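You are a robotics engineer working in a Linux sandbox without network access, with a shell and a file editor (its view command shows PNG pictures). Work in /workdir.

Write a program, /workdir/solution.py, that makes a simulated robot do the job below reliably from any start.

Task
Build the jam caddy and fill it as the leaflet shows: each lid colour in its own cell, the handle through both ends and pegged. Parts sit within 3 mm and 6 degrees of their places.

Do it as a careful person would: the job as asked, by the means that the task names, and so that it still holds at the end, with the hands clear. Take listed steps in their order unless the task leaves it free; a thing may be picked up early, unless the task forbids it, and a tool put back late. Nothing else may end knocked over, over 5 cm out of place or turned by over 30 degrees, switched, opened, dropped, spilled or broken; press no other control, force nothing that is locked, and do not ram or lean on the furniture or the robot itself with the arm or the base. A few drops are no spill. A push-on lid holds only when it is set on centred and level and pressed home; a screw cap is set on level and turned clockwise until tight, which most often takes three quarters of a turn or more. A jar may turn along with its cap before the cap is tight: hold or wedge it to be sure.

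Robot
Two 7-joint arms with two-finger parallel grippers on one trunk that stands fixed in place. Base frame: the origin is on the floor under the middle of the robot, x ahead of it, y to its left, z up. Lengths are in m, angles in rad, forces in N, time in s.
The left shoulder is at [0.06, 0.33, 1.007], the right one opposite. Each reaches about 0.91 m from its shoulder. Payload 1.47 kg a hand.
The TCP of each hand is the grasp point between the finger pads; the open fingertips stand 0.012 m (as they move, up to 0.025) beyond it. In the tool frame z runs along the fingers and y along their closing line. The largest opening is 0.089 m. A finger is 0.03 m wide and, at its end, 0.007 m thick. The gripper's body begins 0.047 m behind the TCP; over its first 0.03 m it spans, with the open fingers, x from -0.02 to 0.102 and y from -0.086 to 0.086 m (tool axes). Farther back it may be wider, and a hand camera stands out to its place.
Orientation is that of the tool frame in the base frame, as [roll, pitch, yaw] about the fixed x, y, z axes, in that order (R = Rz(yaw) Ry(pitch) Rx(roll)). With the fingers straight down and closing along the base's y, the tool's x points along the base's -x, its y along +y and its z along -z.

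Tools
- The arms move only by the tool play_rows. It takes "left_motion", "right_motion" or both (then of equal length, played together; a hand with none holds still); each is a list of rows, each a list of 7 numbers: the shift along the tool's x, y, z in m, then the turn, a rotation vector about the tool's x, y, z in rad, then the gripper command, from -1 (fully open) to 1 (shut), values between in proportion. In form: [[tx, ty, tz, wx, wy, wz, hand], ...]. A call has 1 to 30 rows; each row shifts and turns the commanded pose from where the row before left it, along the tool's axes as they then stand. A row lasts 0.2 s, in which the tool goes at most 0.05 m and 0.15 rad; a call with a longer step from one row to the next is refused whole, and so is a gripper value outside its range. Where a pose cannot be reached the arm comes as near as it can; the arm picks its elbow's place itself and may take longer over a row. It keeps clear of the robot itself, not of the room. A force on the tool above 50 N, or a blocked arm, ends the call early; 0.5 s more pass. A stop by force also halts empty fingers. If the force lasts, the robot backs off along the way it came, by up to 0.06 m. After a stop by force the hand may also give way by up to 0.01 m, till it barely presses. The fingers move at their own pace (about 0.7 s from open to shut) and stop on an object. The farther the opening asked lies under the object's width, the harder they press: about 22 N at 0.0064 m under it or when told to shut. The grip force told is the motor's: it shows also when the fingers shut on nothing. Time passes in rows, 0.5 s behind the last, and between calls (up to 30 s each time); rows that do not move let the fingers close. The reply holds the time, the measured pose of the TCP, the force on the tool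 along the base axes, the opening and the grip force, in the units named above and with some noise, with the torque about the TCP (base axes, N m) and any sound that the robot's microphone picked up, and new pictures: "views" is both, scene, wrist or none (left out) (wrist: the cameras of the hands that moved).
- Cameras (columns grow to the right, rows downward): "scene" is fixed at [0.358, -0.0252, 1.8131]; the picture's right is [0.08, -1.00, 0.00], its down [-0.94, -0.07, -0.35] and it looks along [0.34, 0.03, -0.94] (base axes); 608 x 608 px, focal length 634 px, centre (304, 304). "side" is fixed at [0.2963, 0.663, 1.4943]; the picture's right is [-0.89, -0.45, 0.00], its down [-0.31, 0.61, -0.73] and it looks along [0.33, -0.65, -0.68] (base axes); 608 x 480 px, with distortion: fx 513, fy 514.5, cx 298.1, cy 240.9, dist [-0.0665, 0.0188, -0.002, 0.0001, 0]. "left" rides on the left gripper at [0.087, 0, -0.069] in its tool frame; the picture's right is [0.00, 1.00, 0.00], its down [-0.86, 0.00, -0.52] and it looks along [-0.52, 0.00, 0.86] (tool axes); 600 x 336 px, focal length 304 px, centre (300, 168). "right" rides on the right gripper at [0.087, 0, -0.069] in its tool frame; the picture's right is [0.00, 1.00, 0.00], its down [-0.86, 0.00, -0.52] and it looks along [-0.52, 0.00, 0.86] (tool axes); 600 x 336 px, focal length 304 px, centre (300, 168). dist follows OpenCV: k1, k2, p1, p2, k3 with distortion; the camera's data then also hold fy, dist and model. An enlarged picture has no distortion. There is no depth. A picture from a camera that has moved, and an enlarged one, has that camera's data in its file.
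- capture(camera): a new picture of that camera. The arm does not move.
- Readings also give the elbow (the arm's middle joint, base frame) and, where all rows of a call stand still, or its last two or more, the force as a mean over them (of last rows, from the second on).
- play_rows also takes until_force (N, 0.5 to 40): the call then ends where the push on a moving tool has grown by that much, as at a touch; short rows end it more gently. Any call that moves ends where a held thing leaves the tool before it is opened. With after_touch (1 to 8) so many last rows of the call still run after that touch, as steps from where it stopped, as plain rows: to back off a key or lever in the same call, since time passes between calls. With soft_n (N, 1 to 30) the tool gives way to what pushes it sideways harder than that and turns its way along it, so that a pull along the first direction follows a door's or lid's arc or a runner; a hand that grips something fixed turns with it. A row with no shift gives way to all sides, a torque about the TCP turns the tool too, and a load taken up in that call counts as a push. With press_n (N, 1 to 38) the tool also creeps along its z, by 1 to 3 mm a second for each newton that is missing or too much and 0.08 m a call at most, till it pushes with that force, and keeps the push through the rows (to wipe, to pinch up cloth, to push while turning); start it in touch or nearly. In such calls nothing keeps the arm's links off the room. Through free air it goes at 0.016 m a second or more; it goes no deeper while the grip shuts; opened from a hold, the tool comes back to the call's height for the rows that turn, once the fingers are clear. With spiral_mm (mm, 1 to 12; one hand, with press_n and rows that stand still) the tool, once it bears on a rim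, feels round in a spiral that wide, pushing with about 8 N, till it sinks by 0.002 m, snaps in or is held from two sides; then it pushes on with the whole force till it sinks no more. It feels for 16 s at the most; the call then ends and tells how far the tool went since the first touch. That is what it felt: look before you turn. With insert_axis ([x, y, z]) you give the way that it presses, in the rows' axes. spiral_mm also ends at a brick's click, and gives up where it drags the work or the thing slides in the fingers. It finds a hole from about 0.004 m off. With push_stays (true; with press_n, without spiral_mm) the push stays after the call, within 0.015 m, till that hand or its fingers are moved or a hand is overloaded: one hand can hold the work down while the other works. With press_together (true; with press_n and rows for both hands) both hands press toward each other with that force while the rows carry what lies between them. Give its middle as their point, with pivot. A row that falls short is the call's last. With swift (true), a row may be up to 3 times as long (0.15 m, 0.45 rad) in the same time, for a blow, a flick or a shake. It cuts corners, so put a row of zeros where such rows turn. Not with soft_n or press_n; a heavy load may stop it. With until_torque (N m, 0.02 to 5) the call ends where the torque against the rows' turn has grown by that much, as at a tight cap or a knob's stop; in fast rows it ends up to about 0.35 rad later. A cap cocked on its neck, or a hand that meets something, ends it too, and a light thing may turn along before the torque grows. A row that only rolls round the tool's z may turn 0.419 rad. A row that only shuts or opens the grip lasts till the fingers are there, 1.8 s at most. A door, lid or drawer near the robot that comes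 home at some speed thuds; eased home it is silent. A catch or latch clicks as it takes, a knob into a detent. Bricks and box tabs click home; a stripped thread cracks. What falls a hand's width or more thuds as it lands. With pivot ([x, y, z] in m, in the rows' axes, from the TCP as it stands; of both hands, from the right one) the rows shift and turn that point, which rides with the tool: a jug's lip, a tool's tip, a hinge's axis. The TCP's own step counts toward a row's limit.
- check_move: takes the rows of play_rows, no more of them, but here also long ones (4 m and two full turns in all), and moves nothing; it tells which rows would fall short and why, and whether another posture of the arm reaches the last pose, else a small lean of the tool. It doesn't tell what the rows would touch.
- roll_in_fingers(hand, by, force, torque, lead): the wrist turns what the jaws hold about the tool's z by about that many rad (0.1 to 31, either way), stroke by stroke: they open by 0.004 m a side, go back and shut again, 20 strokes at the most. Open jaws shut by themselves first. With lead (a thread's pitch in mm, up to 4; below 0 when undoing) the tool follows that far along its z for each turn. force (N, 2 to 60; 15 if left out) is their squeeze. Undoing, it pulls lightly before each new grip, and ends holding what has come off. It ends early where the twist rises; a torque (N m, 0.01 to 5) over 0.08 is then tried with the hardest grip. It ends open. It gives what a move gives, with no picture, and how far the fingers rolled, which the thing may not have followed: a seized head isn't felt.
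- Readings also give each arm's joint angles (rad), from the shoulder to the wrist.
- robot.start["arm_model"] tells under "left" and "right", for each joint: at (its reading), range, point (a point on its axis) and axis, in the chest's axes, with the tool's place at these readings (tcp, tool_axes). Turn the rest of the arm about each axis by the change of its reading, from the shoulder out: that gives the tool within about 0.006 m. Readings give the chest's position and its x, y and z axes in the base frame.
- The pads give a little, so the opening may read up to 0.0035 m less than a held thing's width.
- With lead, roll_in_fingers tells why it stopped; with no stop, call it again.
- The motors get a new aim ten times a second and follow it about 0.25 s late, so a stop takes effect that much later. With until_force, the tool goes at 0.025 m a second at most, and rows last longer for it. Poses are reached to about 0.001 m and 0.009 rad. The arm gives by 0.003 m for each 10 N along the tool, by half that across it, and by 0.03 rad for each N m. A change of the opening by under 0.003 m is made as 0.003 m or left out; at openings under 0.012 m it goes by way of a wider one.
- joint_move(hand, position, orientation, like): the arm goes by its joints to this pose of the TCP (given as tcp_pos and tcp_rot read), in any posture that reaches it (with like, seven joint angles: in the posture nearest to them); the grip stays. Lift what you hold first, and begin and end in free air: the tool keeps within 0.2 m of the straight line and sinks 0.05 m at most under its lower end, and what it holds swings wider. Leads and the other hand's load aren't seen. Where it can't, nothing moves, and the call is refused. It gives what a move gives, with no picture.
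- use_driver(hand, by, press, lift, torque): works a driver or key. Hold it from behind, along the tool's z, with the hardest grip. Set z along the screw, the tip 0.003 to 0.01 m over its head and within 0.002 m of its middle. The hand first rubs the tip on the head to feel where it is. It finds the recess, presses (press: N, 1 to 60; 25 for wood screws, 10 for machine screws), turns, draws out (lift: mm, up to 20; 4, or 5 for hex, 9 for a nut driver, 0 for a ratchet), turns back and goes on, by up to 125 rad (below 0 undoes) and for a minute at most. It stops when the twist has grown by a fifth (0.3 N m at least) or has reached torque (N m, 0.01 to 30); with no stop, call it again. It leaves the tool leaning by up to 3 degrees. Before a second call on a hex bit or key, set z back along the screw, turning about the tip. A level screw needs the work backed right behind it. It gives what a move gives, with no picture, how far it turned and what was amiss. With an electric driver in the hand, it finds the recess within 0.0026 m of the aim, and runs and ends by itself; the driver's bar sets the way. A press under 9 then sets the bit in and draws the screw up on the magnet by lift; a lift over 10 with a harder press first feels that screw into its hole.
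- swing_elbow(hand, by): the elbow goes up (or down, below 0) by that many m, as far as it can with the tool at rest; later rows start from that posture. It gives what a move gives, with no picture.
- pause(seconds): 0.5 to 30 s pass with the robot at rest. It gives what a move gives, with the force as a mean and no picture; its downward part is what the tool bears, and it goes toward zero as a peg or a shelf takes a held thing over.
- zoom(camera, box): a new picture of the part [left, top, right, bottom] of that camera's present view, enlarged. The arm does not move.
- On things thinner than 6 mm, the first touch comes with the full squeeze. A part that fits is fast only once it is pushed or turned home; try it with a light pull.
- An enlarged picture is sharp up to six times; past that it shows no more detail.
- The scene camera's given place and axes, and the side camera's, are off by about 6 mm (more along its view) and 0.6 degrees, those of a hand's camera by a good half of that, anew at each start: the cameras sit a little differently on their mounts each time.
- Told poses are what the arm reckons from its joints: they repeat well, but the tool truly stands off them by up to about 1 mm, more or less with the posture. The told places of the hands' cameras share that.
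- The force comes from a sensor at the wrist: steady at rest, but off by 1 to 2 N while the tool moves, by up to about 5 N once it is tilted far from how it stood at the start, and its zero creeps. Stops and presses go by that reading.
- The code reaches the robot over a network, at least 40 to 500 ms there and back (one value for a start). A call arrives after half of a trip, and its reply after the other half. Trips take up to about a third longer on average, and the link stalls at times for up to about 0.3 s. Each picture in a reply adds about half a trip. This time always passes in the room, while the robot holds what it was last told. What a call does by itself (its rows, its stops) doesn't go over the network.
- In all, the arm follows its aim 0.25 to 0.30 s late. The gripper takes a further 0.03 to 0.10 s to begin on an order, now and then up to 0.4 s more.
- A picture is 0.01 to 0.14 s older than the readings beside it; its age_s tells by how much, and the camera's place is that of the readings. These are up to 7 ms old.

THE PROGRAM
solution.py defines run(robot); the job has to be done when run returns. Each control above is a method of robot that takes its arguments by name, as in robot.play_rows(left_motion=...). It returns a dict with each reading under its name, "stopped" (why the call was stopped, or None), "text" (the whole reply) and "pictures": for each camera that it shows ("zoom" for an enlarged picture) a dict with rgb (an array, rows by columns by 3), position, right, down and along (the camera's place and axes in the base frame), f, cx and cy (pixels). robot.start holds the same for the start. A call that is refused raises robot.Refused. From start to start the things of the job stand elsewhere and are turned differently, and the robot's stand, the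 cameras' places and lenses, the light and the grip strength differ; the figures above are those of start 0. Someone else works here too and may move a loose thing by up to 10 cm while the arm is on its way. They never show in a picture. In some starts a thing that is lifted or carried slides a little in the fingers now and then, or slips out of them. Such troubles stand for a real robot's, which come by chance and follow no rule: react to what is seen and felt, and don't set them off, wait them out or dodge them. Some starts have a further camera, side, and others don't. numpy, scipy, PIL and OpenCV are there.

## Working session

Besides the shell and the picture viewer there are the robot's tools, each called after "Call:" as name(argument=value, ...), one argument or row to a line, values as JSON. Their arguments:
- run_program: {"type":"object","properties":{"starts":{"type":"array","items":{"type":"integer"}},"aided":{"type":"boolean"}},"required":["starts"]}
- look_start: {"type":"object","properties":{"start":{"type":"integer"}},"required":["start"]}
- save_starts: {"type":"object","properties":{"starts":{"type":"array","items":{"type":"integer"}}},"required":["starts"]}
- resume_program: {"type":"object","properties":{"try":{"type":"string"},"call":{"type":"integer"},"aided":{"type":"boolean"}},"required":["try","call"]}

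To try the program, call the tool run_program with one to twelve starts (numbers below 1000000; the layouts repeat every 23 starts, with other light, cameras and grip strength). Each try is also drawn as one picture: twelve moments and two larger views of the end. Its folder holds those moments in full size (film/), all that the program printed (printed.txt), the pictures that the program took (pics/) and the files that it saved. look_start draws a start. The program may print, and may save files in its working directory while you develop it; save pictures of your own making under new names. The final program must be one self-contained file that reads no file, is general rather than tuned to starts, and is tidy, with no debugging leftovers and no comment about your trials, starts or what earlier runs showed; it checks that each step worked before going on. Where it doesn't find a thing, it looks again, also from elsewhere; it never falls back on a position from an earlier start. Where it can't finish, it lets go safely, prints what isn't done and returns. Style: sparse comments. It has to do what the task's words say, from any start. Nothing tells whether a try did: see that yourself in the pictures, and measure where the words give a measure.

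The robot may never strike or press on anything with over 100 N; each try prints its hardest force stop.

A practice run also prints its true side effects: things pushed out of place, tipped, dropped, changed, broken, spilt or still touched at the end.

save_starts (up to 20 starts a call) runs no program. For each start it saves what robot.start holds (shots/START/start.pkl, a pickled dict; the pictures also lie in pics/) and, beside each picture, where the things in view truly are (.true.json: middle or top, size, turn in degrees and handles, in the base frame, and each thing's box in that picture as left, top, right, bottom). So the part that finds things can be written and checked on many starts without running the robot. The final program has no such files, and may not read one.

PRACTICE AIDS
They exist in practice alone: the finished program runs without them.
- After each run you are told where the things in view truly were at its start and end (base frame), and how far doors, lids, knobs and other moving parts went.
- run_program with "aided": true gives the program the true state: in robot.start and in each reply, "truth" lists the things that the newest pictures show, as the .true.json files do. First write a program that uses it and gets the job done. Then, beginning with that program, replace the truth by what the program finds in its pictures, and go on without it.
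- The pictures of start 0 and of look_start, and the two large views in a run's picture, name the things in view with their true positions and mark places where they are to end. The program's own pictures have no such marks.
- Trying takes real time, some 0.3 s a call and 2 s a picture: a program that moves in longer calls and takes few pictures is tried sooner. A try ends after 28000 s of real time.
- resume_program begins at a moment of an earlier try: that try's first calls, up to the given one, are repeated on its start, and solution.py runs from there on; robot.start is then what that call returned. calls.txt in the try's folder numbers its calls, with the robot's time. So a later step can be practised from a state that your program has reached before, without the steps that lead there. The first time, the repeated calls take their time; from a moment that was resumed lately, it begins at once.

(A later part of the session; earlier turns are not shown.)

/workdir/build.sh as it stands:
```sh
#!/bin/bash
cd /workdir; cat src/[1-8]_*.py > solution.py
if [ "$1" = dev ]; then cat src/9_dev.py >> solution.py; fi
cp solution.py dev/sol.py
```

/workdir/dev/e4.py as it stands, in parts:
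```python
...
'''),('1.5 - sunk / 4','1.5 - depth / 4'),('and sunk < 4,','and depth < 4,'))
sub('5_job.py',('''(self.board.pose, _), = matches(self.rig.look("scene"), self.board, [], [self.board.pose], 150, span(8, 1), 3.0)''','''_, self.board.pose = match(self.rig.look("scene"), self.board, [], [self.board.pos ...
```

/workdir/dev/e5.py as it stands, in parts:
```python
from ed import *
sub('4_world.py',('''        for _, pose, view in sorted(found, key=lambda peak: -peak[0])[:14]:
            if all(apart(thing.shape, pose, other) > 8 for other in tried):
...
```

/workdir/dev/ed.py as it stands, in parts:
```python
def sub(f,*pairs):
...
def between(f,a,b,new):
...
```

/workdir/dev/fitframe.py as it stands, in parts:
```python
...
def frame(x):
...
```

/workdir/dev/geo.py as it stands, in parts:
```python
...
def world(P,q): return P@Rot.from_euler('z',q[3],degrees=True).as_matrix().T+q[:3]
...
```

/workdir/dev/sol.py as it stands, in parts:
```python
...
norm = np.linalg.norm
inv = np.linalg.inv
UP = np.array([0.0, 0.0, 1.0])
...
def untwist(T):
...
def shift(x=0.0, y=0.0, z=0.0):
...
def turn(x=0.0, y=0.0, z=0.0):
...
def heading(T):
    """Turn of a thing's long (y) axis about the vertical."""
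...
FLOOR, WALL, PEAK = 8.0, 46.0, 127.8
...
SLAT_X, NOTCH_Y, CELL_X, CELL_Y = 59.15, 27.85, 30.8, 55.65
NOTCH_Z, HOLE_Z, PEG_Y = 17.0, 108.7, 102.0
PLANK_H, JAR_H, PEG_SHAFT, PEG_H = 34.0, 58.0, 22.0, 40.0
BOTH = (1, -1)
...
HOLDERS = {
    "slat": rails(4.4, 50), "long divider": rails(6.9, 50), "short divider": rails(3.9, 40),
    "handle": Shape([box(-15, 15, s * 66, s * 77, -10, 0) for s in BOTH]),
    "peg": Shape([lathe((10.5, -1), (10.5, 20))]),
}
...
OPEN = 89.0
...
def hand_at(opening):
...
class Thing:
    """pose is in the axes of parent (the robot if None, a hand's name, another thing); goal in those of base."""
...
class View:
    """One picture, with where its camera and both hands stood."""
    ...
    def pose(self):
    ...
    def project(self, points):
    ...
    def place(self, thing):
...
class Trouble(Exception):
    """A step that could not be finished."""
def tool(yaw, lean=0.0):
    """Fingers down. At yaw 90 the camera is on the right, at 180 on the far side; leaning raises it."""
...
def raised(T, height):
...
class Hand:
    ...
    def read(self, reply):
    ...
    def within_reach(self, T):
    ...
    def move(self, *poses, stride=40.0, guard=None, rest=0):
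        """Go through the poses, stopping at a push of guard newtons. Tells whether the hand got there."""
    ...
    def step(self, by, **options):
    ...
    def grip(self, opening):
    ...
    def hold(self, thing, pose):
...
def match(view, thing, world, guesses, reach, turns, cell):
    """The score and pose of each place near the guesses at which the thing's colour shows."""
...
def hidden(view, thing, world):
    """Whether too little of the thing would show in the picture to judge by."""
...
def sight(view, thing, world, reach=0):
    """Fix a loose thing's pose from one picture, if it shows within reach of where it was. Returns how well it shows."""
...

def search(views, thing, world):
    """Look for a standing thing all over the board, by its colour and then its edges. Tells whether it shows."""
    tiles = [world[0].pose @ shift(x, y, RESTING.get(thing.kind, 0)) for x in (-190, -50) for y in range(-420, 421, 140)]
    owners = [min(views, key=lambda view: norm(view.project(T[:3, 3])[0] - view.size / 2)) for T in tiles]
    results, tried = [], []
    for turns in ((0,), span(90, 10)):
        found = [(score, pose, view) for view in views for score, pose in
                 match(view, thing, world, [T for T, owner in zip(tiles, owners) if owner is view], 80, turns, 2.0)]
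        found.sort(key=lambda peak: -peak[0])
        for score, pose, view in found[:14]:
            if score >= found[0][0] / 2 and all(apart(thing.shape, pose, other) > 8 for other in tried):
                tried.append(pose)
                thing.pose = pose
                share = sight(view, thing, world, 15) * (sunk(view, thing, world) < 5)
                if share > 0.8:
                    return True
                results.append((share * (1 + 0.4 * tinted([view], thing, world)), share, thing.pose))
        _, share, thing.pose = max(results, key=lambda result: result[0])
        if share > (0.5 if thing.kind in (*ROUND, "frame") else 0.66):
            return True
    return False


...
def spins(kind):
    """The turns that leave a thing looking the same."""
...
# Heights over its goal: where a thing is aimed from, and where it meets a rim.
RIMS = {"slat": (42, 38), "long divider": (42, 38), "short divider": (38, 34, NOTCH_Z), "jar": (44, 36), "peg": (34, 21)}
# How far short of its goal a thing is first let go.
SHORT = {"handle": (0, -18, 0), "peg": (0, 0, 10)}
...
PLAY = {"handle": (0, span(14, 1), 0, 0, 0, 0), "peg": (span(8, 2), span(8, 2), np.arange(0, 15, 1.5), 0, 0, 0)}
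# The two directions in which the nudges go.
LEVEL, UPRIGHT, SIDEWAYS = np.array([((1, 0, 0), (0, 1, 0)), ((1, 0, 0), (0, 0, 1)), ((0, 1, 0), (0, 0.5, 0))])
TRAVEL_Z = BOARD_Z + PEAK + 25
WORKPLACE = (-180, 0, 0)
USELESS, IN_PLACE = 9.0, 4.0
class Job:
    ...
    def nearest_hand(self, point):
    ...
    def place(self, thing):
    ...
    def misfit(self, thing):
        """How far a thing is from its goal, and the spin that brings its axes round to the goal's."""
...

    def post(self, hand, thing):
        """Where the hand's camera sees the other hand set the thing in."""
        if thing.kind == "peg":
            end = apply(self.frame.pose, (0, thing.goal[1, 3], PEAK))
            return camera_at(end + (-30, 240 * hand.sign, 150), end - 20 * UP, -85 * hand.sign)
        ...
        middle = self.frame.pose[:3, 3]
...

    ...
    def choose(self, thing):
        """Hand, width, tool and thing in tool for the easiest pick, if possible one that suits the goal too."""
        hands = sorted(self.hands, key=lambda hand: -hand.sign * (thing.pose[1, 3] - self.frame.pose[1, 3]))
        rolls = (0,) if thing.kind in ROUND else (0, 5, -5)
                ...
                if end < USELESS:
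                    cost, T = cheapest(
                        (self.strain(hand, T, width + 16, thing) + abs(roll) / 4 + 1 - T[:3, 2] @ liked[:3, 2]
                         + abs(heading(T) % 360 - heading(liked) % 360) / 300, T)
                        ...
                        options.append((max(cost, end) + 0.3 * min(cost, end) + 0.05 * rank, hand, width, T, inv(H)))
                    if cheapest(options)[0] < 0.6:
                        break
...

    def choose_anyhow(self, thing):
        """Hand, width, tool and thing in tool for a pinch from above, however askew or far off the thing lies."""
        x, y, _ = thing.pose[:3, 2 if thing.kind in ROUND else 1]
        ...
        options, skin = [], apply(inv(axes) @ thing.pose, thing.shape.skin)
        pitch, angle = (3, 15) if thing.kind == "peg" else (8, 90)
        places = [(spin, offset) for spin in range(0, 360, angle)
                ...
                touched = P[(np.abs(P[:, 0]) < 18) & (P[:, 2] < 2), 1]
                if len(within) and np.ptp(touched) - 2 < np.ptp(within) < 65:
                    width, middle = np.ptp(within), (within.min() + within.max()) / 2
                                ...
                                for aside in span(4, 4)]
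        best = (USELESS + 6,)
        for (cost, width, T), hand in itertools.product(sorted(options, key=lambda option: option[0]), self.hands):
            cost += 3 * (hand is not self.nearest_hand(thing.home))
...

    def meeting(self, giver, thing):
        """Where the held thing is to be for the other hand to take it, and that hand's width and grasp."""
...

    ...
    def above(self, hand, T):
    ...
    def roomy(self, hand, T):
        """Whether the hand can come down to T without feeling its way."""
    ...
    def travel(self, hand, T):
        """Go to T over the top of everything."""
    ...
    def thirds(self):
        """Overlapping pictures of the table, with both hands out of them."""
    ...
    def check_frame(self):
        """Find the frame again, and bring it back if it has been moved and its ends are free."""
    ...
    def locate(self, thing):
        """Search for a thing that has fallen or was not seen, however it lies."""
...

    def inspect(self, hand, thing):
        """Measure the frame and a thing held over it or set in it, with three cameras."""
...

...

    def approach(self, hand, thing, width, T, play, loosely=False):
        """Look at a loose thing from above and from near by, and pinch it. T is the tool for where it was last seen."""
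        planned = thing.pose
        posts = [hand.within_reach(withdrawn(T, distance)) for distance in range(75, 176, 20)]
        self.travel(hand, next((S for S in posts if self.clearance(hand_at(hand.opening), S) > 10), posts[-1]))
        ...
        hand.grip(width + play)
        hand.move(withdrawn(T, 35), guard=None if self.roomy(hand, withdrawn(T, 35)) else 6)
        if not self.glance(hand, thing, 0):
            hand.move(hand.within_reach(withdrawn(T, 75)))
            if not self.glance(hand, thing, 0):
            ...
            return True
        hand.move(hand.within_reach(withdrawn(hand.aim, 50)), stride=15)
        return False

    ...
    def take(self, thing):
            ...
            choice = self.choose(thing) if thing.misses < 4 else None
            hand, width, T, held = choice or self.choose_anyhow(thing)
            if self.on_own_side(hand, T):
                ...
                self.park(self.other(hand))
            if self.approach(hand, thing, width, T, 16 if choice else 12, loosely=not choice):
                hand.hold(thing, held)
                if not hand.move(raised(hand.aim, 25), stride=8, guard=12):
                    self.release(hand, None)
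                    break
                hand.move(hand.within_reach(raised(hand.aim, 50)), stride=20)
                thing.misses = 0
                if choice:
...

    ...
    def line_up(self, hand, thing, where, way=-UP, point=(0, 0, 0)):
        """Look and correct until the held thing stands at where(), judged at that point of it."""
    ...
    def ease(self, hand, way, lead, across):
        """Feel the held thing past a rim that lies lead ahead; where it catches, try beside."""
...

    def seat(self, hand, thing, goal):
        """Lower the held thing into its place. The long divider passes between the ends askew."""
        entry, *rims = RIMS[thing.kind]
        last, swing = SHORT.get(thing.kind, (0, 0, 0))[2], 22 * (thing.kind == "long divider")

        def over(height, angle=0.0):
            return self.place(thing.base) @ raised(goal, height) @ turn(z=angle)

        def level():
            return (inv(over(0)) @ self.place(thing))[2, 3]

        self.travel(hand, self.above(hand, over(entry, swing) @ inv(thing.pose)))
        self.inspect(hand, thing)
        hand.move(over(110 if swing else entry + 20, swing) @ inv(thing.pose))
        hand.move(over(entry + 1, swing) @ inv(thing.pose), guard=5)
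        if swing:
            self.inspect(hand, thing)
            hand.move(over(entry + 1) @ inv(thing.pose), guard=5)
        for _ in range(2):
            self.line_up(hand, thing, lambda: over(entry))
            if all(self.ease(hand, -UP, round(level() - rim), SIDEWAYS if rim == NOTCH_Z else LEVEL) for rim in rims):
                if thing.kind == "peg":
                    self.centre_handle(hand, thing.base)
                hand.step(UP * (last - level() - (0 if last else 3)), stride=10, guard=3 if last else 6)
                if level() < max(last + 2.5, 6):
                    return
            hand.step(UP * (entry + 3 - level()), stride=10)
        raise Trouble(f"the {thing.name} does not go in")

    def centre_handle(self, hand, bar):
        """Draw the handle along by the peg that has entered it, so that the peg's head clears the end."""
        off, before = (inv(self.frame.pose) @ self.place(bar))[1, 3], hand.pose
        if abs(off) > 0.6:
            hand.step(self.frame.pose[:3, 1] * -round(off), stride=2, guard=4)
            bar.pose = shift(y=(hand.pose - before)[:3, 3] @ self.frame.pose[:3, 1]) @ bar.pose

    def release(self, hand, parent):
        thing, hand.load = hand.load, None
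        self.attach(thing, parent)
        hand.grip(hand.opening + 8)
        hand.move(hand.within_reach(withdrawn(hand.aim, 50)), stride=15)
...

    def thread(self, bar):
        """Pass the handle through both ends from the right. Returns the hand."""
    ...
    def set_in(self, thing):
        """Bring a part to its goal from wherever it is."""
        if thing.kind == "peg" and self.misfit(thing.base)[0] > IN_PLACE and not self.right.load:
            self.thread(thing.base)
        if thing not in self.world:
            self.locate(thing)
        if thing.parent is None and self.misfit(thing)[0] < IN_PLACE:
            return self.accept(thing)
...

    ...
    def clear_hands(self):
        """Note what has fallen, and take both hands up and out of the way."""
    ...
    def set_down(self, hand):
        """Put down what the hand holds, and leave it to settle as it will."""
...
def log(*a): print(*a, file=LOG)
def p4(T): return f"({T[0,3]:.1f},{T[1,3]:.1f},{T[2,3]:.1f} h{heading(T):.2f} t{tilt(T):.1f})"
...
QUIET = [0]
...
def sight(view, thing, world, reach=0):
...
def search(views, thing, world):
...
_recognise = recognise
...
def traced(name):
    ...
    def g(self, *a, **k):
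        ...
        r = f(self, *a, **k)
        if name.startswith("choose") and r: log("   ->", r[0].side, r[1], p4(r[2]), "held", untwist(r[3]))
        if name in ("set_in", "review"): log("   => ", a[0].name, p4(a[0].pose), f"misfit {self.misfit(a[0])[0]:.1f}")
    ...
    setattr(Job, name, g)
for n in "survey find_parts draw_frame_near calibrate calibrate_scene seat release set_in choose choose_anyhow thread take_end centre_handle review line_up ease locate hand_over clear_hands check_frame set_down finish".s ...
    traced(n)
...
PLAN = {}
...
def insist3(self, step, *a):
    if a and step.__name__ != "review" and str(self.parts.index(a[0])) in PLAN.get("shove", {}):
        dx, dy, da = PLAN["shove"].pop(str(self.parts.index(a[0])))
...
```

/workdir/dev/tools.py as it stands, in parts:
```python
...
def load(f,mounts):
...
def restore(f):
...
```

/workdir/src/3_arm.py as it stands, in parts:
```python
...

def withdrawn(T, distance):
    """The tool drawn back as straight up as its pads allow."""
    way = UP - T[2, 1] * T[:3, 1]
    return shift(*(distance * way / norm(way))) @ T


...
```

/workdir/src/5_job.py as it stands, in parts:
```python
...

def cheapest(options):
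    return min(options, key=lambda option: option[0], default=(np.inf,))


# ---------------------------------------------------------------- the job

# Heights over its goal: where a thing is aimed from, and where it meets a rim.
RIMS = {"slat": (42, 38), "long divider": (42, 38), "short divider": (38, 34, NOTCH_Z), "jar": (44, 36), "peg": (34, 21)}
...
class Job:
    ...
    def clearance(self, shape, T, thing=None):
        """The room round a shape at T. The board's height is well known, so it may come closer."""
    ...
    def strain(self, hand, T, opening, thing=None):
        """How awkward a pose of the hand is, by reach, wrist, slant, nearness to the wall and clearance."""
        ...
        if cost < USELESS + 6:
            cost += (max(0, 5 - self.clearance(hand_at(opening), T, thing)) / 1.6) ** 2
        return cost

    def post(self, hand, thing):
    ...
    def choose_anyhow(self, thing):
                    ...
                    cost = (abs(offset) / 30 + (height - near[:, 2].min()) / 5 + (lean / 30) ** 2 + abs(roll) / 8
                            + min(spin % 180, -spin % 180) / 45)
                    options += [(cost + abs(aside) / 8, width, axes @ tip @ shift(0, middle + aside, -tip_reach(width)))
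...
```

```bash
cd /workdir; awk '/TROUBLE the short divider does not go in/{f=1} /^set_in .* jar/{f=0} f' runs/026_start117/log.txt | grep -v -E "joint|play_ r" | cut -c1-150 | tail -42; grep -E "register|mount" runs/026_start117/log.txt | cut -c1-170
```

```text
check_frame  [call 279, 752s]
 settle frame 0.90 0.31 d[ 0.13 -1.52  0.06 -0.   -0.   -0.06]
draw_frame_near  [call 280, 753s]
set_in short divider [call 280, 753s]
seat left short divider [call 282, 764s]
  #283 play_ l (562.7,81.9,927.3 h179.24 t164.6) w6.0 F[ 0.3  0.1 -0.3] sp199 j7 0.5 ey259   
 settle frame 0.54 0.80 d[-0.26  0.23 -0.76  0.   -0.    0.46]
 fit34 frame 0.90/1685.0 d[ 1.04  0.87 -0.01 -0.   -0.   -0.62] nudge 0.27 2.07 0.85
 fit35 frame 0.91/1685.5 d[-0.07 -0.01  0.   -0.   -0.   -0.01] long divider 0.88/230.5 d[-0.03 -0.01  0.02  0.    0.03  0.02] short divider 0.87/242.
  #287 play_ l (565.3,82.4,840.7 h179.35 t165.6) w6.0 F[ 0.7 -0.2 -0.8] sp212 j7 0.4 ey227   
  #288 play_ l (565.3,82.9,821.5 h179.35 t165.6) w6.0 F[ 0.1 -0.2 -0.6] sp214 j7 0.4 ey220 5  
line_up left short divider [call 288, 778s]
 settle frame 0.58 0.67 d[-0.36 -0.36  0.6  -0.   -0.   -0.73]
 fit36 frame 0.93/1267.0 d[ 0.48  0.59 -0.18 -0.   -0.    0.78] nudge 0.39 2.21 0.93
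 fit37 frame 0.93/1268.0 d[-0.05  0.03 -0.02 -0.   -0.    0.01] long divider 0.93/297.0 d[ 0.01  0.05 -0.01 -0.   -0.05 -0.01] short divider 0.90/237.
  #292 play_ l (564.0,83.2,821.9 h179.27 t165.1) w6.0 F[ 0.  -0.2 -0.4] sp217 j7 0.4 ey221 5  
  #293 play_ l (565.3,83.0,822.0 h179.27 t165.1) w6.0 F[ 0.3 -0.4 -0.7] sp216 j7 0.4 ey220 5  
   lined [-0.16 -0.6   1.31  0.3  -0.2  -0.23]
ease left [call 293, 788s]
  #294 play_ l (565.2,83.0,822.0 h179.27 t165.1) w6.0 F[ 0.21 -0.19 -0.68] sp216 j7 0.4 ey220   
  #295 play_ l (565.5,83.0,815.0 h179.27 t165.1) w6.0 F[-0.11  0.1  -0.03] sp217 j7 0.4 ey218 3 stopped in row 5 (left hand): the force on the tool ch
  #296 play_ l (567.0,82.7,817.7 h179.27 t165.1) w6.0 F[ 0.1  0.  -0.9] sp215 j7 0.4 ey219   
  #297 play_ l (566.4,82.7,816.0 h179.27 t165.0) w6.0 F[-0.51 -0.23  0.51] sp216 j7 0.4 ey218 3  
  #298 play_ l (564.4,83.2,815.1 h179.27 t165.1) w6.0 F[ 0.1  0.1 -0.2] sp218 j7 0.4 ey219   
  #299 play_ l (564.4,83.4,814.9 h179.27 t165.1) w6.0 F[ 0.32  0.   -0.4 ] sp218 j7 0.4 ey219 3  
  #300 play_ l (564.4,83.5,812.9 h179.27 t165.1) w6.0 F[ 0.08 -0.13 -0.67] sp218 j7 0.4 ey218 3  
  #301 play_ l (564.0,83.5,810.9 h179.27 t165.1) w6.0 F[ 0.35 -0.25 -0.53] sp218 j7 0.4 ey217 3  
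   eased True
ease left [call 301, 805s]
  #302 play_ l (564.0,83.5,810.9 h179.27 t165.1) w6.0 F[ 0.29 -0.32 -0.44] sp218 j7 0.4 ey217   
  #303 play_ l (564.3,83.2,798.7 h179.27 t165.1) w6.0 F[ 0.   -0.21 -0.36] sp218 j7 0.4 ey213 3  
  #304 play_ l (564.4,83.1,796.6 h179.27 t165.1) w6.0 F[ 0.45 -0.23 -0.36] sp218 j7 0.4 ey212 3  
   eased True
  #305 play_ l (564.6,83.8,783.6 h179.27 t165.1) w6.0 F[ 0.2 -0.2 -0.3] sp219 j7 0.4 ey208 6 stopped in row 2 (left hand): the force on the tool chang
release left long divider [call 305, 817s]
  #306 play_ l (564.6,83.8,783.5 h179.27 t165.1) w14.0 F[ 0.12 -0.11 -0.18] sp219 j7 0.4 ey208   
  #307 play_ l (563.8,83.6,834.3 h179.27 t165.1) w14.0 F[ 0.5  0.3 -0.5] sp217 j7 0.4 ey226   
  #308 play_ l (563.9,83.6,833.8 h179.27 t165.1) w88.8 F[ 0.27 -0.04 -0.44] sp217 j7 0.4 ey226   
 settle frame 0.57 0.65 d[-0.1  -0.67  0.24 -0.   -0.   -0.86]
 fit38 frame 0.92/1270.5 d[ 0.57  0.44 -0.22 -0.   -0.    0.79] nudge 0.44 2.22 1.07
 fit39 frame 0.90/1273.5 d[-0.03  0.02  0.01 -0.   -0.   -0.  ] long divider 0.95/297.5 d[ 0.02 -0.01  0.03 -0.    0.    0.09] short divider 0.89/153.
   =>  short divider (-0.3,28.3,0.0 h89.39 t0.4) misfit 1.1
 register True 0.96/716 mount [ 0.05 -0.62 -2.27 -0.01  0.02 -0.02] frame (710.6,58.8,731.0 h1.80 t0.0)
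 register True 0.95/716 mount [ 0.24 -0.09 -0.32 -0.04 -0.19  0.04] frame (713.6,58.8,731.0 h1.55 t0.0)
 register True 0.94/2990 mount [-6.56  0.95 -1.81 -0.09  0.09  0.24] frame (596.9,56.0,730.4 h0.45 t0.0)
 register True 0.95/3013 mount [ 2.36 -1.7  -0.35 -0.29 -0.18  0.  ] frame (595.6,55.1,731.4 h0.63 t0.0)
 fit1 frame 0.97/463.5 d[-0.  0.  0.  0. -0. -0.] mount [ 7.06 -3.14 -5.27 -0.18 -0.34 -0.55] nudge
```

```bash
cd /workdir; cat > dev/t78.py <<'EOF'
import re,glob,collections,sys
C=collections.defaultdict(collections.Counter)
for d in sorted(glob.glob('/workdir/runs/'+sys.argv[1]+'_start*')):
    try: txt=open(d+'/log.txt').read()
    except OSError: continue
    for blk in txt.split('\nseat ')[1:]:
        name=re.match(r'\w+ (.*) \[',blk)[1]; name='jar' if 'jar' in name else name
        blk=re.split(r'\nrelease|\nTROUBLE',blk)[0]
        for part in blk.split('\nline_up')[1:]:
            for i,e in enumerate(part.split('\nease ')[1:]):
                body=e.split('   eased')[0]; ok='eased True' in e
                n=sum(1 for l in body.split('\n')[2:] if l.startswith('  #') and not re.search(r'ey-?\d+ 3',l))
                C[name,i][n if ok else 'F']+=1
for k,v in sorted(C.items()): print(k,sorted(v.items(),key=lambda kv:str(kv[0]).zfill(3)))
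EOF
python dev/t78.py '02[0246]'
```

```text
('jar', 0) [(0, 275)]
('long divider', 0) [(0, 29), (1, 8), (2, 4), (3, 2), (4, 2), (5, 1), (8, 1)]
('peg', 0) [(0, 88), (1, 1), (2, 1), (5, 1), ('F', 5)]
('short divider', 0) [(0, 93), (1, 1), (2, 7), (7, 1)]
('short divider', 1) [(0, 56), (1, 20), (2, 2), (3, 3), (4, 1), (5, 3), (7, 4), (9, 1), ('F', 7), (10, 2), (11, 2), (12, 1)]
('slat', 0) [(0, 74), (1, 6), (2, 6), (3, 3), (4, 3), (5, 1), (6, 1), (7, 3)]
```

```bash
cd /workdir; cat dev/tools.py dev/ed.py dev/t47.py; head -3 runs/026_start125/calls.txt | cut -c1-200; grep -n -E "^ *36[5-9]\b" runs/026_start125/calls.txt | cut -c1-160
```

```text
import sys,pickle; sys.path.insert(0,'/workdir/dev')
from sol import *
np.set_printoptions(precision=2,suppress=True,linewidth=170)
def hands_of(st):
    out={}
    for h in ('left','right'):
        T=shift(*np.array(st[h+'_tcp_pos'])*1000); T[:3,:3]=Rotation.from_euler('xyz',st[h+'_tcp_rot']).as_matrix()
        out[h]=(T,st[h+'_width']*1000)
    return out
def load(f,mounts):
    p=pickle.load(open(f,'rb')); return View(p['cam'],p,mounts[p['cam']],hands_of(p['state']))
def overlay(v,used,world,hand=False):
    im=v.rgb.copy()
    if hand:
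        for s,T in v.hand_shapes():
            for o in v.outlines(s,T): cv2.polylines(im,[o.astype(np.int32)],True,(0,255,255),1)
    for t in used:
        k,X,uv,n,sc,w=v.edges(t,world)
        if len(k)==0: continue
        off,c=v.nearest_edge(uv,n,np.maximum(.7*sc,1.5))
        for a,o,cc,s in zip(uv,off,c,sc):
            cv2.circle(im,(int(a[0]*16),int(a[1]*16)),10,(0,255,0) if abs(o/s)<max(.4,.6/s) and cc>.05 else (255,0,255),-1,cv2.LINE_AA,4)
    return im
def mosaic(ims,cols,out='/tmp/v.png'):
    h=max(i.shape[0] for i in ims); w=max(i.shape[1] for i in ims)
    ims=[cv2.copyMakeBorder(i,0,h-i.shape[0],0,w-i.shape[1],0) for i in ims]
    while len(ims)%cols: ims.append(ims[0]*0)
    cv2.imwrite(out,np.vstack([np.hstack(ims[i:i+cols]) for i in range(0,len(ims),cols)])[...,::-1])
def restore(f):
    d=pickle.load(open(f,'rb')); mounts={}; views=[]
    for s in d['views']:
        m=mounts.setdefault(s['camera'],Mount()); m.pose=s['mount']; T=s['told']
        p=dict(rgb=cv2.imdecode(s['rgb'],1),position=T[:3,3]/1000,right=T[:3,0],down=T[:3,1],along=T[:3,2],f=s['f'],cx=s['centre'][0]+.5,cy=s['centre'][1]+.5)
        v=View(s['camera'],p,m,s['hands'],s['cream']); v.nudge=s['nudge']; views.append(v)
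    W=[Thing(k,p,c,HOLDERS[h[0]] if h else None,par) for k,p,c,par,h in d['world']]
    for t in W:
        if isinstance(t.parent,int): t.parent=W[t.parent]
    used=[W[i] for i in d.get('used',[])]
    free={(W[k] if a=='thing' else views[k] if a=='view' else mounts[k]):s for (a,k),s in d.get('free',[])}
    return views,used,W,free,d.get('reaches')
class FakeRobot:
    def __init__(s,n): s.start=pickle.load(open(f'/workdir/shots/{n}/start.pkl','rb'))
def job_from(f,start=0):
    V,U,W,free,re=restore(f); job=Job(FakeRobot(start)); job.world=W
    job.frame=[t for t in W if t.kind=='frame'][0]; job.board=W[0]
    for h,(T,o) in V[0].hands.items(): H=job.rig.hands[h]; H.pose=H.aim=T; H.opening=o
    return job,V,U,W
def sub(f,*pairs):
    f='/workdir/src/'+f; s=open(f).read()
    for a,b in pairs:
        assert s.count(a)==1,(f,a,s.count(a))
        s=s.replace(a,b)
    open(f,'w').write(s)
def between(f,a,b,new):
    f='/workdir/src/'+f; s=open(f).read(); i=s.index(a); j=s.index(b,i); open(f,'w').write(s[:i]+new+s[j:])
from t41 import *
from multiprocessing import Pool
def setup(i):
    V,t,W,ref,p,tr=load_case(i); t.pose=pickle.load(open(f'/tmp/pose{i}.pkl','rb'))
    job=Job(FakeRobot(0)); job.world=W+[t]; job.board=W[0]; job.frame=f=[o for o in W if o.kind=='frame'][0]; t.base=f
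    t.goal={'slat':shift(-SLAT_X,0,8),'long divider':shift(z=8),'handle':shift(z=HOLE_Z-8),'peg':shift(0,PEG_Y,HOLE_Z-14)}.get(t.kind)
    if t.kind=='jar':
        t.goal=[g for g in [shift((2*r-1)*CELL_X,(c-1)*CELL_Y,8) for r in (0,1) for c in range(3)] if all(o.parent is None or o.kind!='jar' or norm((o.pose-g)[:3,3])>20 for o in W)][0]
    for h in job.hands: h.pose=h.aim=shift(400,150*h.sign,850)@tool(180-90*h.sign)
    return job,t
def d(T): return f'({T[0,3]:.0f},{T[1,3]:.0f},{T[2,3]:.0f} h{heading(T)%360:.0f} t{tilt(T):.0f})'
def one(i):
    job,t=setup(i); t0=time.time(); out=f'{i} {t.name[:6]} t{tilt(t.pose):.0f}: '
    c=job.choose(t)
    if not c:
        try: h,w,T,held=job.choose_anyhow(t)
        except Trouble as e: return out+'NO WAY'
        out+=f'ANY {h.side[0]} w{w:.0f} {d(T)} c{job.strain(h,T,w+12):.1f}'
        h.pose=h.aim=T; h.opening=w; h.hold(t,held); job.park=lambda h:0; job.release=lambda *a:0; job.lose=lambda *a:0; h.move=lambda *a,**k:0; L=[]; job.travel=lambda h,T:L.append(T)
        job.set_down(h); return out+f' -> {d(L[0])} {time.time()-t0:.0f}s'
    h,w,T,held=c; out+=f'{h.side[0]} w{w:.0f} {d(T)} c{job.strain(h,T,w+16,t):.1f}'; h.opening=w; h.hold(t,held)
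    for _ in range(4):
        cost,_,_=job.ending(h,t,w,inv(t.pose))
        if cost<USELESS+5: out+=f' end{cost:.1f}'; break
        m=job.meeting(h,t)
        if not m: out+=' NO MEETING'; break
        M,w,H=m; out+=f' > w{w:.0f} t{tilt(M@inv(t.pose)):.0f}/{tilt(M@H):.0f}'; h.load=None; h=job.other(h); h.opening=w; h.hold(t,inv(H))
    return out+f' {time.time()-t0:.0f}s'
if __name__=='__main__':
  with Pool(2) as P:
    for r in P.imap(one,list(map(int,sys.argv[1:])) or range(len(C))): print(r,flush=True)
1 1.1 s play_rows
2 6.3 s joint_move
3 7.7 s joint_move
365:365 630.9 s play_rows
366:366 632.2 s play_rows
367:367 633.9 s play_rows
368:368 635.0 s play_rows
369:369 636.0 s play_rows
```

```bash
cd /workdir; python - <<'EOF'
import sys; sys.path.insert(0,'dev')
from ed import *
sub('3_arm.py',
('''def withdrawn(T, distance):
    """The tool drawn back as straight up as its pads allow."""
    way = UP - T[2, 1] * T[:3, 1]
''','''def withdrawn(T, distance, slant=False):
    """The tool drawn back as straight up as its pads allow, or slantwise along its fingers."""
    way = -T[:3, 2] if slant else UP - T[2, 1] * T[:3, 1]
'''))
sub('5_job.py',
# path clearance
('''def cheapest(options):
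    return min(options, key=lambda option: option[0], default=(np.inf,))
''','''def cheapest(options):
    return min(options, key=lambda option: option[0], default=(np.inf,))


def cramped(room):
    return (max(0, 5 - room) / 1.6) ** 2
'''),
('''            cost += (max(0, 5 - self.clearance(hand_at(opening), T, thing)) / 1.6) ** 2
        return cost
''','''            cost += cramped(self.clearance(hand_at(opening), T, thing))
        return cost

    def way_down(self, T, opening, thing):
        """What the freer way down to T adds to its strain, and whether that way is the slanting one."""
        def room(distance, slant=False):
            return self.clearance(hand_at(opening), withdrawn(T, distance, slant), thing)

        return min((max(0, cramped(min(room(d, slant) for d in range(15, 140, 15))) - cramped(room(0))) + slant / 2, slant)
                   for slant in (False, True))

    def easiest(self, options, thing, limit):
        """The cheapest of these (cost, hand, opening, tool, ...) under the limit, with the hand's strain and its way."""
        best = (limit,)
        for cost, hand, opening, T, *rest in sorted(options, key=lambda option: option[0]):
            if cost < best[0]:
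                cost += self.strain(hand, T, opening, thing)
            if cost < best[0]:
                best = cheapest([best, (cost + self.way_down(T, opening, thing)[0], hand, T, *rest)])
        return best
'''))
EOF
grep -n "self.strain(hand, T, width + 12)" src/5_job.py
```

```text
213:                best = cheapest([best, (cost + self.strain(hand, T, width + 12), hand, width, T, inv(T) @ thing.pose)])
```

```bash
cd /workdir; python - <<'EOF'
import sys; sys.path.insert(0,'dev')
from ed import *
between('5_job.py','    def easiest(','    def post(','''    def easiest(self, picks, play, limit, thing=None):
        """The cheapest (cost, hand, width, tool) under the limit, with strain and way down counted in, and its slant."""
        best = (limit,)
        for cost, hand, width, T in sorted(picks, key=lambda pick: pick[0]):
            if cost < best[0]:
                cost += self.strain(hand, T, width + play, thing)
            if cost < best[0]:
                detour, slant = self.way_down(T, width + play, thing)
                best = cheapest([best, (cost + detour, hand, width, T, slant)])
        return best

''')
between('5_job.py','''                    cost, T = cheapest(
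                        (self.strain(hand, T, width + 16''','''                    if cheapest(options)[0] < 0.6:''','''                    tools = [(roll, thing.pose @ spin @ shift(z=6) @ turn(y=roll) @ shift(z=-6) @ H)
                             for spin in spins(thing.kind) for roll in rolls]
                    picks = [(abs(roll) / 4 + 1 - T[:3, 2] @ liked[:3, 2]
                              + abs(heading(T) % 360 - heading(liked) % 360) / 300, hand, width, T) for roll, T in tools]
                    cost, *pick = self.easiest(picks, 16, USELESS - 1, thing)
                    if pick:
                        options.append((max(cost, end) + 0.3 * min(cost, end) + 0.05 * rank, *pick, inv(H)))
''')
between('5_job.py','''        best = (USELESS + 6,)
        for (cost, width, T), hand in''','''    def meeting(''','''        picks = [(cost + 3 * (hand is not self.nearest_hand(thing.home)), hand, width, T)
                 for cost, width, T in options for hand in self.hands]
        _, *pick = self.easiest(picks, 12, USELESS + 6)
        if not pick:
            raise Trouble(f"there is no way to take the {thing.name}")
        return *pick, inv(pick[2]) @ thing.pose

''')
sub('5_job.py',
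('"""Hand, width, tool and thing in tool for the easiest pick, if possible one that suits the goal too."""','"""Hand, width, tool, slant and thing in tool for the easiest pick, if possible one that suits the goal too."""'),
('"""Hand, width, tool and thing in tool for a pinch from above, however askew or far off the thing lies."""','"""The same for any pinch from above, however askew or far off the thing lies."""'),
('''pitch, angle = (3, 15) if thing.kind == "peg" else (8, 90)''','''pitch, angle, slack = (3, 15, 0.7) if thing.kind == "peg" else (8, 90, 2)'''),
('np.ptp(touched) - 2 < np.ptp(within)','np.ptp(touched) - slack < np.ptp(within)'),
('def approach(self, hand, thing, width, T, play, loosely=False):','def approach(self, hand, thing, width, T, play, slant=False, loosely=False):'),
('posts = [hand.within_reach(withdrawn(T, distance)) for','posts = [hand.within_reach(withdrawn(T, distance, slant)) for'),
('''        hand.move(withdrawn(T, 35), guard=None if self.roomy(hand, withdrawn(T, 35)) else 6)
''','''        near = withdrawn(T, 35, slant)
        hand.move(near, guard=None if self.roomy(hand, near) else 6)
'''),
('hand.move(hand.within_reach(withdrawn(T, 75)))','hand.move(hand.within_reach(withdrawn(T, 75, slant)))'),
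('''        hand.move(hand.within_reach(withdrawn(hand.aim, 50)), stride=15)
        return False''','''        hand.move(hand.within_reach(withdrawn(hand.aim, 75, slant)), stride=15)
        return False'''),
('hand, width, T, held = choice or','hand, width, T, slant, held = choice or'),
('''16 if choice else 12, loosely=not choice):
                hand.hold(thing, held)
                if not hand.move(raised(hand.aim, 25), stride=8, guard=12):
                    self.release(hand, None)
                    break
                hand.move(hand.within_reach(raised(hand.aim, 50)), stride=20)
''','''16 if choice else 12, slant, loosely=not choice):
                hand.hold(thing, held)
                way = -T[:3, 2] if slant else UP
                if not hand.step(25 * way, stride=8, guard=12):
                    self.release(hand, None, slant)
                    break
                hand.move(hand.within_reach(shift(*(50 * way)) @ hand.aim), stride=20)
'''),
('''    def release(self, hand, parent):''','''    def release(self, hand, parent, slant=False):'''),
('''        hand.move(hand.within_reach(withdrawn(hand.aim, 50)), stride=15)
        hand.grip(OPEN)''','''        hand.move(hand.within_reach(withdrawn(hand.aim, 50, slant)), stride=15)
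        hand.grip(OPEN)'''),
# struck neighbours
('''    def inspect(self, hand, thing):''','''    def recover(self, thing):
        """Find a lost thing, and any loose part that it has struck away."""
        views = self.thirds()
        for part in [part for part in self.parts if part in self.world and part.parent is None]:
            view = facing(views, part.pose)
            if not (hidden(view, part, self.world) or sight(view, part, self.world)):
                self.world.remove(part)
        self.locate(thing)
        for part in self.parts:
            if part not in self.world:
                with suppress(Trouble):
                    self.locate(part)

    def inspect(self, hand, thing):'''),
('''        if thing.kind == "peg" and self.misfit(thing.base)[0] > IN_PLACE and not self.right.load:
            self.thread(thing.base)
        if thing not in self.world:
            self.locate(thing)
''','''        if thing.kind == "peg" and self.misfit(thing.base)[0] > IN_PLACE:
            if self.right.load is thing:
                self.set_down(self.right)
            self.thread(thing.base)
        if thing not in self.world:
            self.recover(thing)
'''),
# short divider
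('''"short divider": (38, 34, NOTCH_Z)''','''"short divider": (38, 34)'''),
('''# The two directions in which the nudges go.
LEVEL, UPRIGHT, SIDEWAYS = np.array([((1, 0, 0), (0, 1, 0)), ((1, 0, 0), (0, 0, 1)), ((0, 1, 0), (0, 0.5, 0))])
''','''# The two directions in which the nudges go.
LEVEL, UPRIGHT = np.array([((1, 0, 0), (0, 1, 0)), ((1, 0, 0), (0, 0, 1))])
AHEAD, SIDEWAYS = np.array([((1, 0, 0), (0.5, 0, 0)), ((0, 1, 0), (0, 0.5, 0))])
'''),
)
between('5_job.py','    def seat(','    def centre_handle','''    def seat(self, hand, thing, goal):
        """Lower the held thing into its place.

        The long divider passes between the ends askew. A short one first straddles it beside the notch.
        """
        entry, rim = RIMS[thing.kind]
        last, swing = SHORT.get(thing.kind, (0, 0, 0))[2], 22 * (thing.kind == "long divider")
        beside = -4 * np.sign(goal[1, 3]) * (thing.kind == "short divider")

        def over(height, angle=0.0):
            return self.place(thing.base) @ shift(0, beside, height) @ goal @ turn(z=angle)

        def level():
            return (inv(over(0)) @ self.place(thing))[2, 3]

        self.travel(hand, self.above(hand, over(entry, swing) @ inv(thing.pose)))
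        self.inspect(hand, thing)
        if thing.kind == "peg" and self.misfit(thing.base)[0] > IN_PLACE:
            raise Trouble("the handle has shifted")
        hand.move(over(110 if swing else entry + 20, swing) @ inv(thing.pose))
        hand.move(over(entry + 1, swing) @ inv(thing.pose), guard=5)
        if swing:
            self.inspect(hand, thing)
            hand.move(over(entry + 1) @ inv(thing.pose), guard=5)
        for _ in range(2):
            self.line_up(hand, thing, lambda: over(entry))
            entered = self.ease(hand, -UP, round(level() - rim), AHEAD if beside else LEVEL)
            if entered and beside:
                hand.step((0, -beside, 0), stride=2, guard=5)
                entered = self.ease(hand, -UP, round(level() - NOTCH_Z), SIDEWAYS)
            if entered:
                if thing.kind == "peg":
                    self.centre_handle(hand, thing.base)
                hand.step(UP * (last - level() - (0 if last else 3)), stride=10, guard=3 if last else 6)
                if level() < max(last + 2.5, 6):
                    return
            hand.step(UP * (entry + 3 - level()), stride=10)
        raise Trouble(f"the {thing.name} does not go in")

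''')
sub('4_world.py',
('''def search(views, thing, world):''','''def facing(views, T):
    """The picture that has this place nearest to its middle."""
    return min(views, key=lambda view: norm(view.project(T[:3, 3])[0] - view.size / 2))


def search(views, thing, world):'''),
('''owners = [min(views, key=lambda view: norm(view.project(T[:3, 3])[0] - view.size / 2)) for T in tiles]''','''owners = [facing(views, T) for T in tiles]'''))
sub('9_dev.py',
('''log("   ->", r[0].side, r[1], p4(r[2]), "held", untwist(r[3]))''','''log("   ->", r[0].side, round(r[1], 1), p4(r[2]), "slant", r[3], "held", untwist(r[4]))'''),
('ease locate hand_over','ease locate recover hand_over'))
EOF
cat >> src/9_dev.py <<'EOF'

# ---- resume from a saved world (dev/resume.json: {start: [run dir, pickle]})
def _views(d, rig):
    out = []
    for s in d["views"]:
        T = s["told"]; m = rig.mounts[s["camera"]]
        p = dict(rgb=cv2.imdecode(s["rgb"], 1), position=T[:3, 3] / 1000, right=T[:3, 0], down=T[:3, 1], along=T[:3, 2], f=s["f"], cx=s["centre"][0] + .5, cy=s["centre"][1] + .5)
        out.append(View(s["camera"], p, m, s["hands"], s["cream"]))
    return out
def revive(self, run, name):
    d = pickle.load(open(f"{run}/{name}.pkl", "rb"))
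    self.earlier = _views(pickle.load(open(f"{run}/search_handle.pkl", "rb")), self.rig)
    last = [f for f in sorted(glob.glob(f"{run}/fit*.pkl"))][5]
    for s in pickle.load(open(last, "rb"))["views"]: self.rig.mounts[s["camera"]].pose = s["mount"]
    W = [Thing(k, p, c, HOLDERS[h[0]] if h else None, par) for k, p, c, par, h in d["world"]]
    for t in W:
        if isinstance(t.parent, int): t.parent = W[t.parent]
    lost = W[d["used"][0]]
    self.board, self.frame = W[0], [t for t in W if t.kind == "frame"][0]
    self.world = [t for t in W if t is not lost]; parts = []
    def add(name, base, goal):
        c = [t for t in W if t.name == name and t not in parts]
        t = min(c, key=lambda t: (norm((t.pose - goal)[:3, 3]) if t.parent and norm((t.pose - goal)[:3, 3]) < 10 else 5000 if t.parent else 20 if t is lost else t.pose[0, 3]))
        t.base, t.goal, t.home = base, goal, self.frame.pose[:3, 3] + (0, -300 if t.kind in ("jar", "handle") else 300, 0)
        parts.append(t)
        if t.parent: self.done.append(t)
        return t
    for side in BOTH: add("slat", self.frame, shift(side * SLAT_X, 0, FLOOR))
    spine = add("long divider", self.frame, shift(z=FLOOR))
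    for side in BOTH: add("short divider", spine, shift(y=-side * NOTCH_Y) @ turn(z=90))
    for (row, column), colour in zip(itertools.product(range(2), range(3)), "purple orange red yellow blue green".split()):
        add(f"{colour} jar", self.frame, shift((2 * row - 1) * CELL_X, (column - 1) * CELL_Y, FLOOR))
    bar = add("handle", self.frame, shift(z=HOLE_Z - 8))
    for side in BOTH: add("peg", bar, shift(0, side * PEG_Y, 16 - PEG_SHAFT))
    self.parts = parts; PLAN["skip"] = [i for i, t in enumerate(parts) if t in self.done] + PLAN.get("skip", [])
    log("REVIVED", lost.name, PLAN)
    for h in self.hands: h.command = float(np.clip(1 - 2 * h.opening / OPEN, -1, 1))
    self.clear_hands(); self.check_frame()
_init2 = Job.__init__
def init2(self, robot):
    if "arm_model" in robot.start and "scene" in robot.start.get("pictures", {}) and robot.start.get("clock", 0) < 5: return _init2(self, robot)
    R = json.load(open("/workdir/dev/resume.json")); n = min(R, key=lambda k: abs(R[k][2] - robot.start["clock"]))
    run, name, _, skip = R[n]; start = pickle.load(open(f"/workdir/shots/{run.split('start')[-1]}/start.pkl", "rb"))
    class Robot:
        def __getattr__(s, k): return start | {k: v for k, v in robot.start.items() if k != "pictures"} if k == "start" else getattr(robot, k)
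    _init2(self, Robot()); PLAN.clear(); PLAN["skip"] = skip
    self.prepare = lambda: revive(self, run, name)
Job.__init__ = init2
EOF
sed -i 's/if a and step.__name__ != "review" and/if a and/' src/9_dev.py
./build.sh dev; for r in 125:367 122:577 120:562; do grep -E "^${r#*:} " runs/026_start${r%:*}/calls.txt; done; grep -B2 DROP runs/026_start12[02]/log.txt | grep -E "#|DROP" | cut -c1-120
cat > dev/t79.py <<'EOF'
from tools import *
import sol; sol.QUIET[0]=9
class R:
    def __init__(s,n): s.start=pickle.load(open(f'/workdir/shots/{n}/start.pkl','rb'))
def revived(run,name):
    job=Job(R(0)); job.clear_hands=job.check_frame=lambda:0; sol.PLAN.clear(); sol.revive(job,'/workdir/runs/'+run,name)
    for h in job.hands: h.pose=h.aim=shift(400,150*h.sign,850)@tool(180-90*h.sign)
    t=[p for p in job.parts if p not in job.world][0]
    return job,t
if __name__=='__main__':
  for a in sys.argv[1:]:
    run,n=a.split(':'); job,t=revived(run,f'carve{int(n):03d}')
    V,U,W,_,_=restore(f'/workdir/runs/{run}/carve{int(n):03d}.pkl'); px=pickle.load(open(f'/workdir/runs/{run}/carve{int(n):03d}.pkl','rb'))['pixels']
    print(sol._recognise(V,t,job.world,px),p4(t.pose)); job.world.append(t); t0=time.time()
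    try: job.choose(t) or job.choose_anyhow(t)
    except Trouble: pass
    print(f'{time.time()-t0:.0f}s')
EOF
cd dev; timeout 550 python t79.py 026_start122:197 026_start120:203 026_start122:225 2>&1 | cut -c1-200
```

```text
367 633.9 s play_rows
577 867.9 s play_rows
562 889.8 s play_rows
runs/026_start120/log.txt-  #123 play_ l (684.1,207.0,926.9 h91.57 t164.8) w22.1 F[ 0.3 -0.4 -0.2] sp78 j7 -1.6 ey289   
runs/026_start120/log.txt:DROP long divider (684.0,208.4,883.8 h1.57 t0.2)
runs/026_start120/log.txt-  #562 play_ l (581.8,110.3,935.3 h123.60 t164.9) w23.9 F[ 0.4 -0.6 -0.1] sp185 j7 -0.7 ey304 
runs/026_start120/log.txt:DROP peg (591.8,95.9,883.3 h33.60 t0.4)
runs/026_start122/log.txt-  #160 play_ l (703.8,137.6,925.8 h116.35 t164.2) w16.0 F[ 0.2  0.1 -0.5] sp87 j7 -1.1 ey260  
runs/026_start122/log.txt:DROP short divider (722.8,104.9,883.2 h26.33 t3.4)
runs/026_start122/log.txt-  #577 play_ l (596.5,97.0,936.1 h135.67 t159.9) w23.5 F[-0.1  0.9 -0.4] sp194 j7 -0.5 ey303  
runs/026_start122/log.txt:DROP peg (607.1,86.9,883.4 h45.67 t0.2)
REVIVED peg {'skip': [0, 1, 2, 3, 4, 5, 6, 7, 8, 9, 10, 11]}
True (607.3,94.3,735.2 h-8.55 t83.5)
choose peg [call 0, 9s]
choose_anyhow peg [call 0, 11s]
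   -> left 5.9 (606.5,98.7,760.9 h-141.86 t140.0) slant True held [ 14.95   3.95  21.   -46.96 -42.22  87.41]
32s
REVIVED peg {'skip': [0, 1, 2, 3, 4, 5, 6, 7, 8, 9, 10, 11]}
True (588.7,101.6,738.2 h-112.86 t90.6)
choose peg [call 0, 49s]
choose_anyhow peg [call 0, 51s]
   -> left 13.6 (576.9,90.2,761.0 h-121.98 t140.0) slant True held [ 26.93   4.     7.21  36.93 -39.5  -80.32]
27s
REVIVED peg {'skip': [0, 1, 2, 3, 4, 5, 6, 7, 8, 9, 10, 11]}
True (602.6,101.0,733.4 h23.72 t75.2)
choose peg [call 0, 83s]
choose_anyhow peg [call 0, 86s]
TROUBLE there is no way to take the peg
42s
```

```bash
cd /workdir; python - <<'EOF'
import sys; sys.path.insert(0,'dev')
from ed import *
sub('5_job.py',
('''pitch, angle, slack = (3, 15, 0.7) if thing.kind == "peg" else (8, 90, 2)''','''pitch, angle = (3, 15) if thing.kind == "peg" else (8, 90)'''),
('np.ptp(touched) - slack < np.ptp(within)','np.ptp(touched) - 2 < np.ptp(within)'),
('''+ min(spin % 180, -spin % 180) / 45)''','''+ min(spin % 180, -spin % 180) / 45 + 2 * (np.ptp(touched) - width) ** 2)'''))
EOF
./build.sh dev; cd dev; timeout 550 python t79.py 026_start122:197 026_start122:211 026_start122:225 2>&1 | cut -c1-200; ls /tmp/pose*.pkl 2>/dev/null | wc -l; python t74.py 026_start122 225 | tail -1 | cut -c1-200
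```

```text
REVIVED peg {'skip': [0, 1, 2, 3, 4, 5, 6, 7, 8, 9, 10, 11]}
True (607.3,94.3,735.2 h-8.55 t83.5)
choose peg [call 0, 8s]
choose_anyhow peg [call 0, 10s]
   -> left 5.9 (606.5,98.7,760.9 h-141.86 t140.0) slant True held [ 14.95   3.95  21.   -46.96 -42.22  87.41]
58s
REVIVED peg {'skip': [0, 1, 2, 3, 4, 5, 6, 7, 8, 9, 10, 11]}
True (607.4,95.2,738.2 h-138.84 t90.6)
choose peg [call 0, 74s]
choose_anyhow peg [call 0, 76s]
   -> left 6.0 (611.2,98.3,761.1 h-140.59 t140.0) slant True held [ 10.93   0.    20.68  29.92 -42.97 -65.12]
58s
REVIVED peg {'skip': [0, 1, 2, 3, 4, 5, 6, 7, 8, 9, 10, 11]}
True (602.6,101.0,733.4 h23.72 t75.2)
choose peg [call 0, 139s]
choose_anyhow peg [call 0, 143s]
   -> left 12.6 (603.7,90.3,761.3 h95.26 t160.0) slant True held [-19.73   0.12  22.56 -62.    67.5  -67.94]
46s
34
share (np.float64(0.8164914772107495), np.float64(316.85011606580633)) tint 0.98555666 expl 1.0 depth 1.7178688241100843 [('board', np.float64(-0.0)), ('frame', np.float64(-1.7))]
```

```bash
cd /workdir; ls dev/*.json; python -c "import ast;ast.parse(open('solution.py').read());print('parses')"; grep -n "def recover\|def way_down\|def easiest\|beside = " src/5_job.py
```

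```text
dev/drops.023.json
dev/drops.old.json
parses
120:    def way_down(self, T, opening, thing):
128:    def easiest(self, picks, play, limit, thing=None):
430:    def recover(self, thing):
626:        beside = -4 * np.sign(goal[1, 3]) * (thing.kind == "short divider")
```

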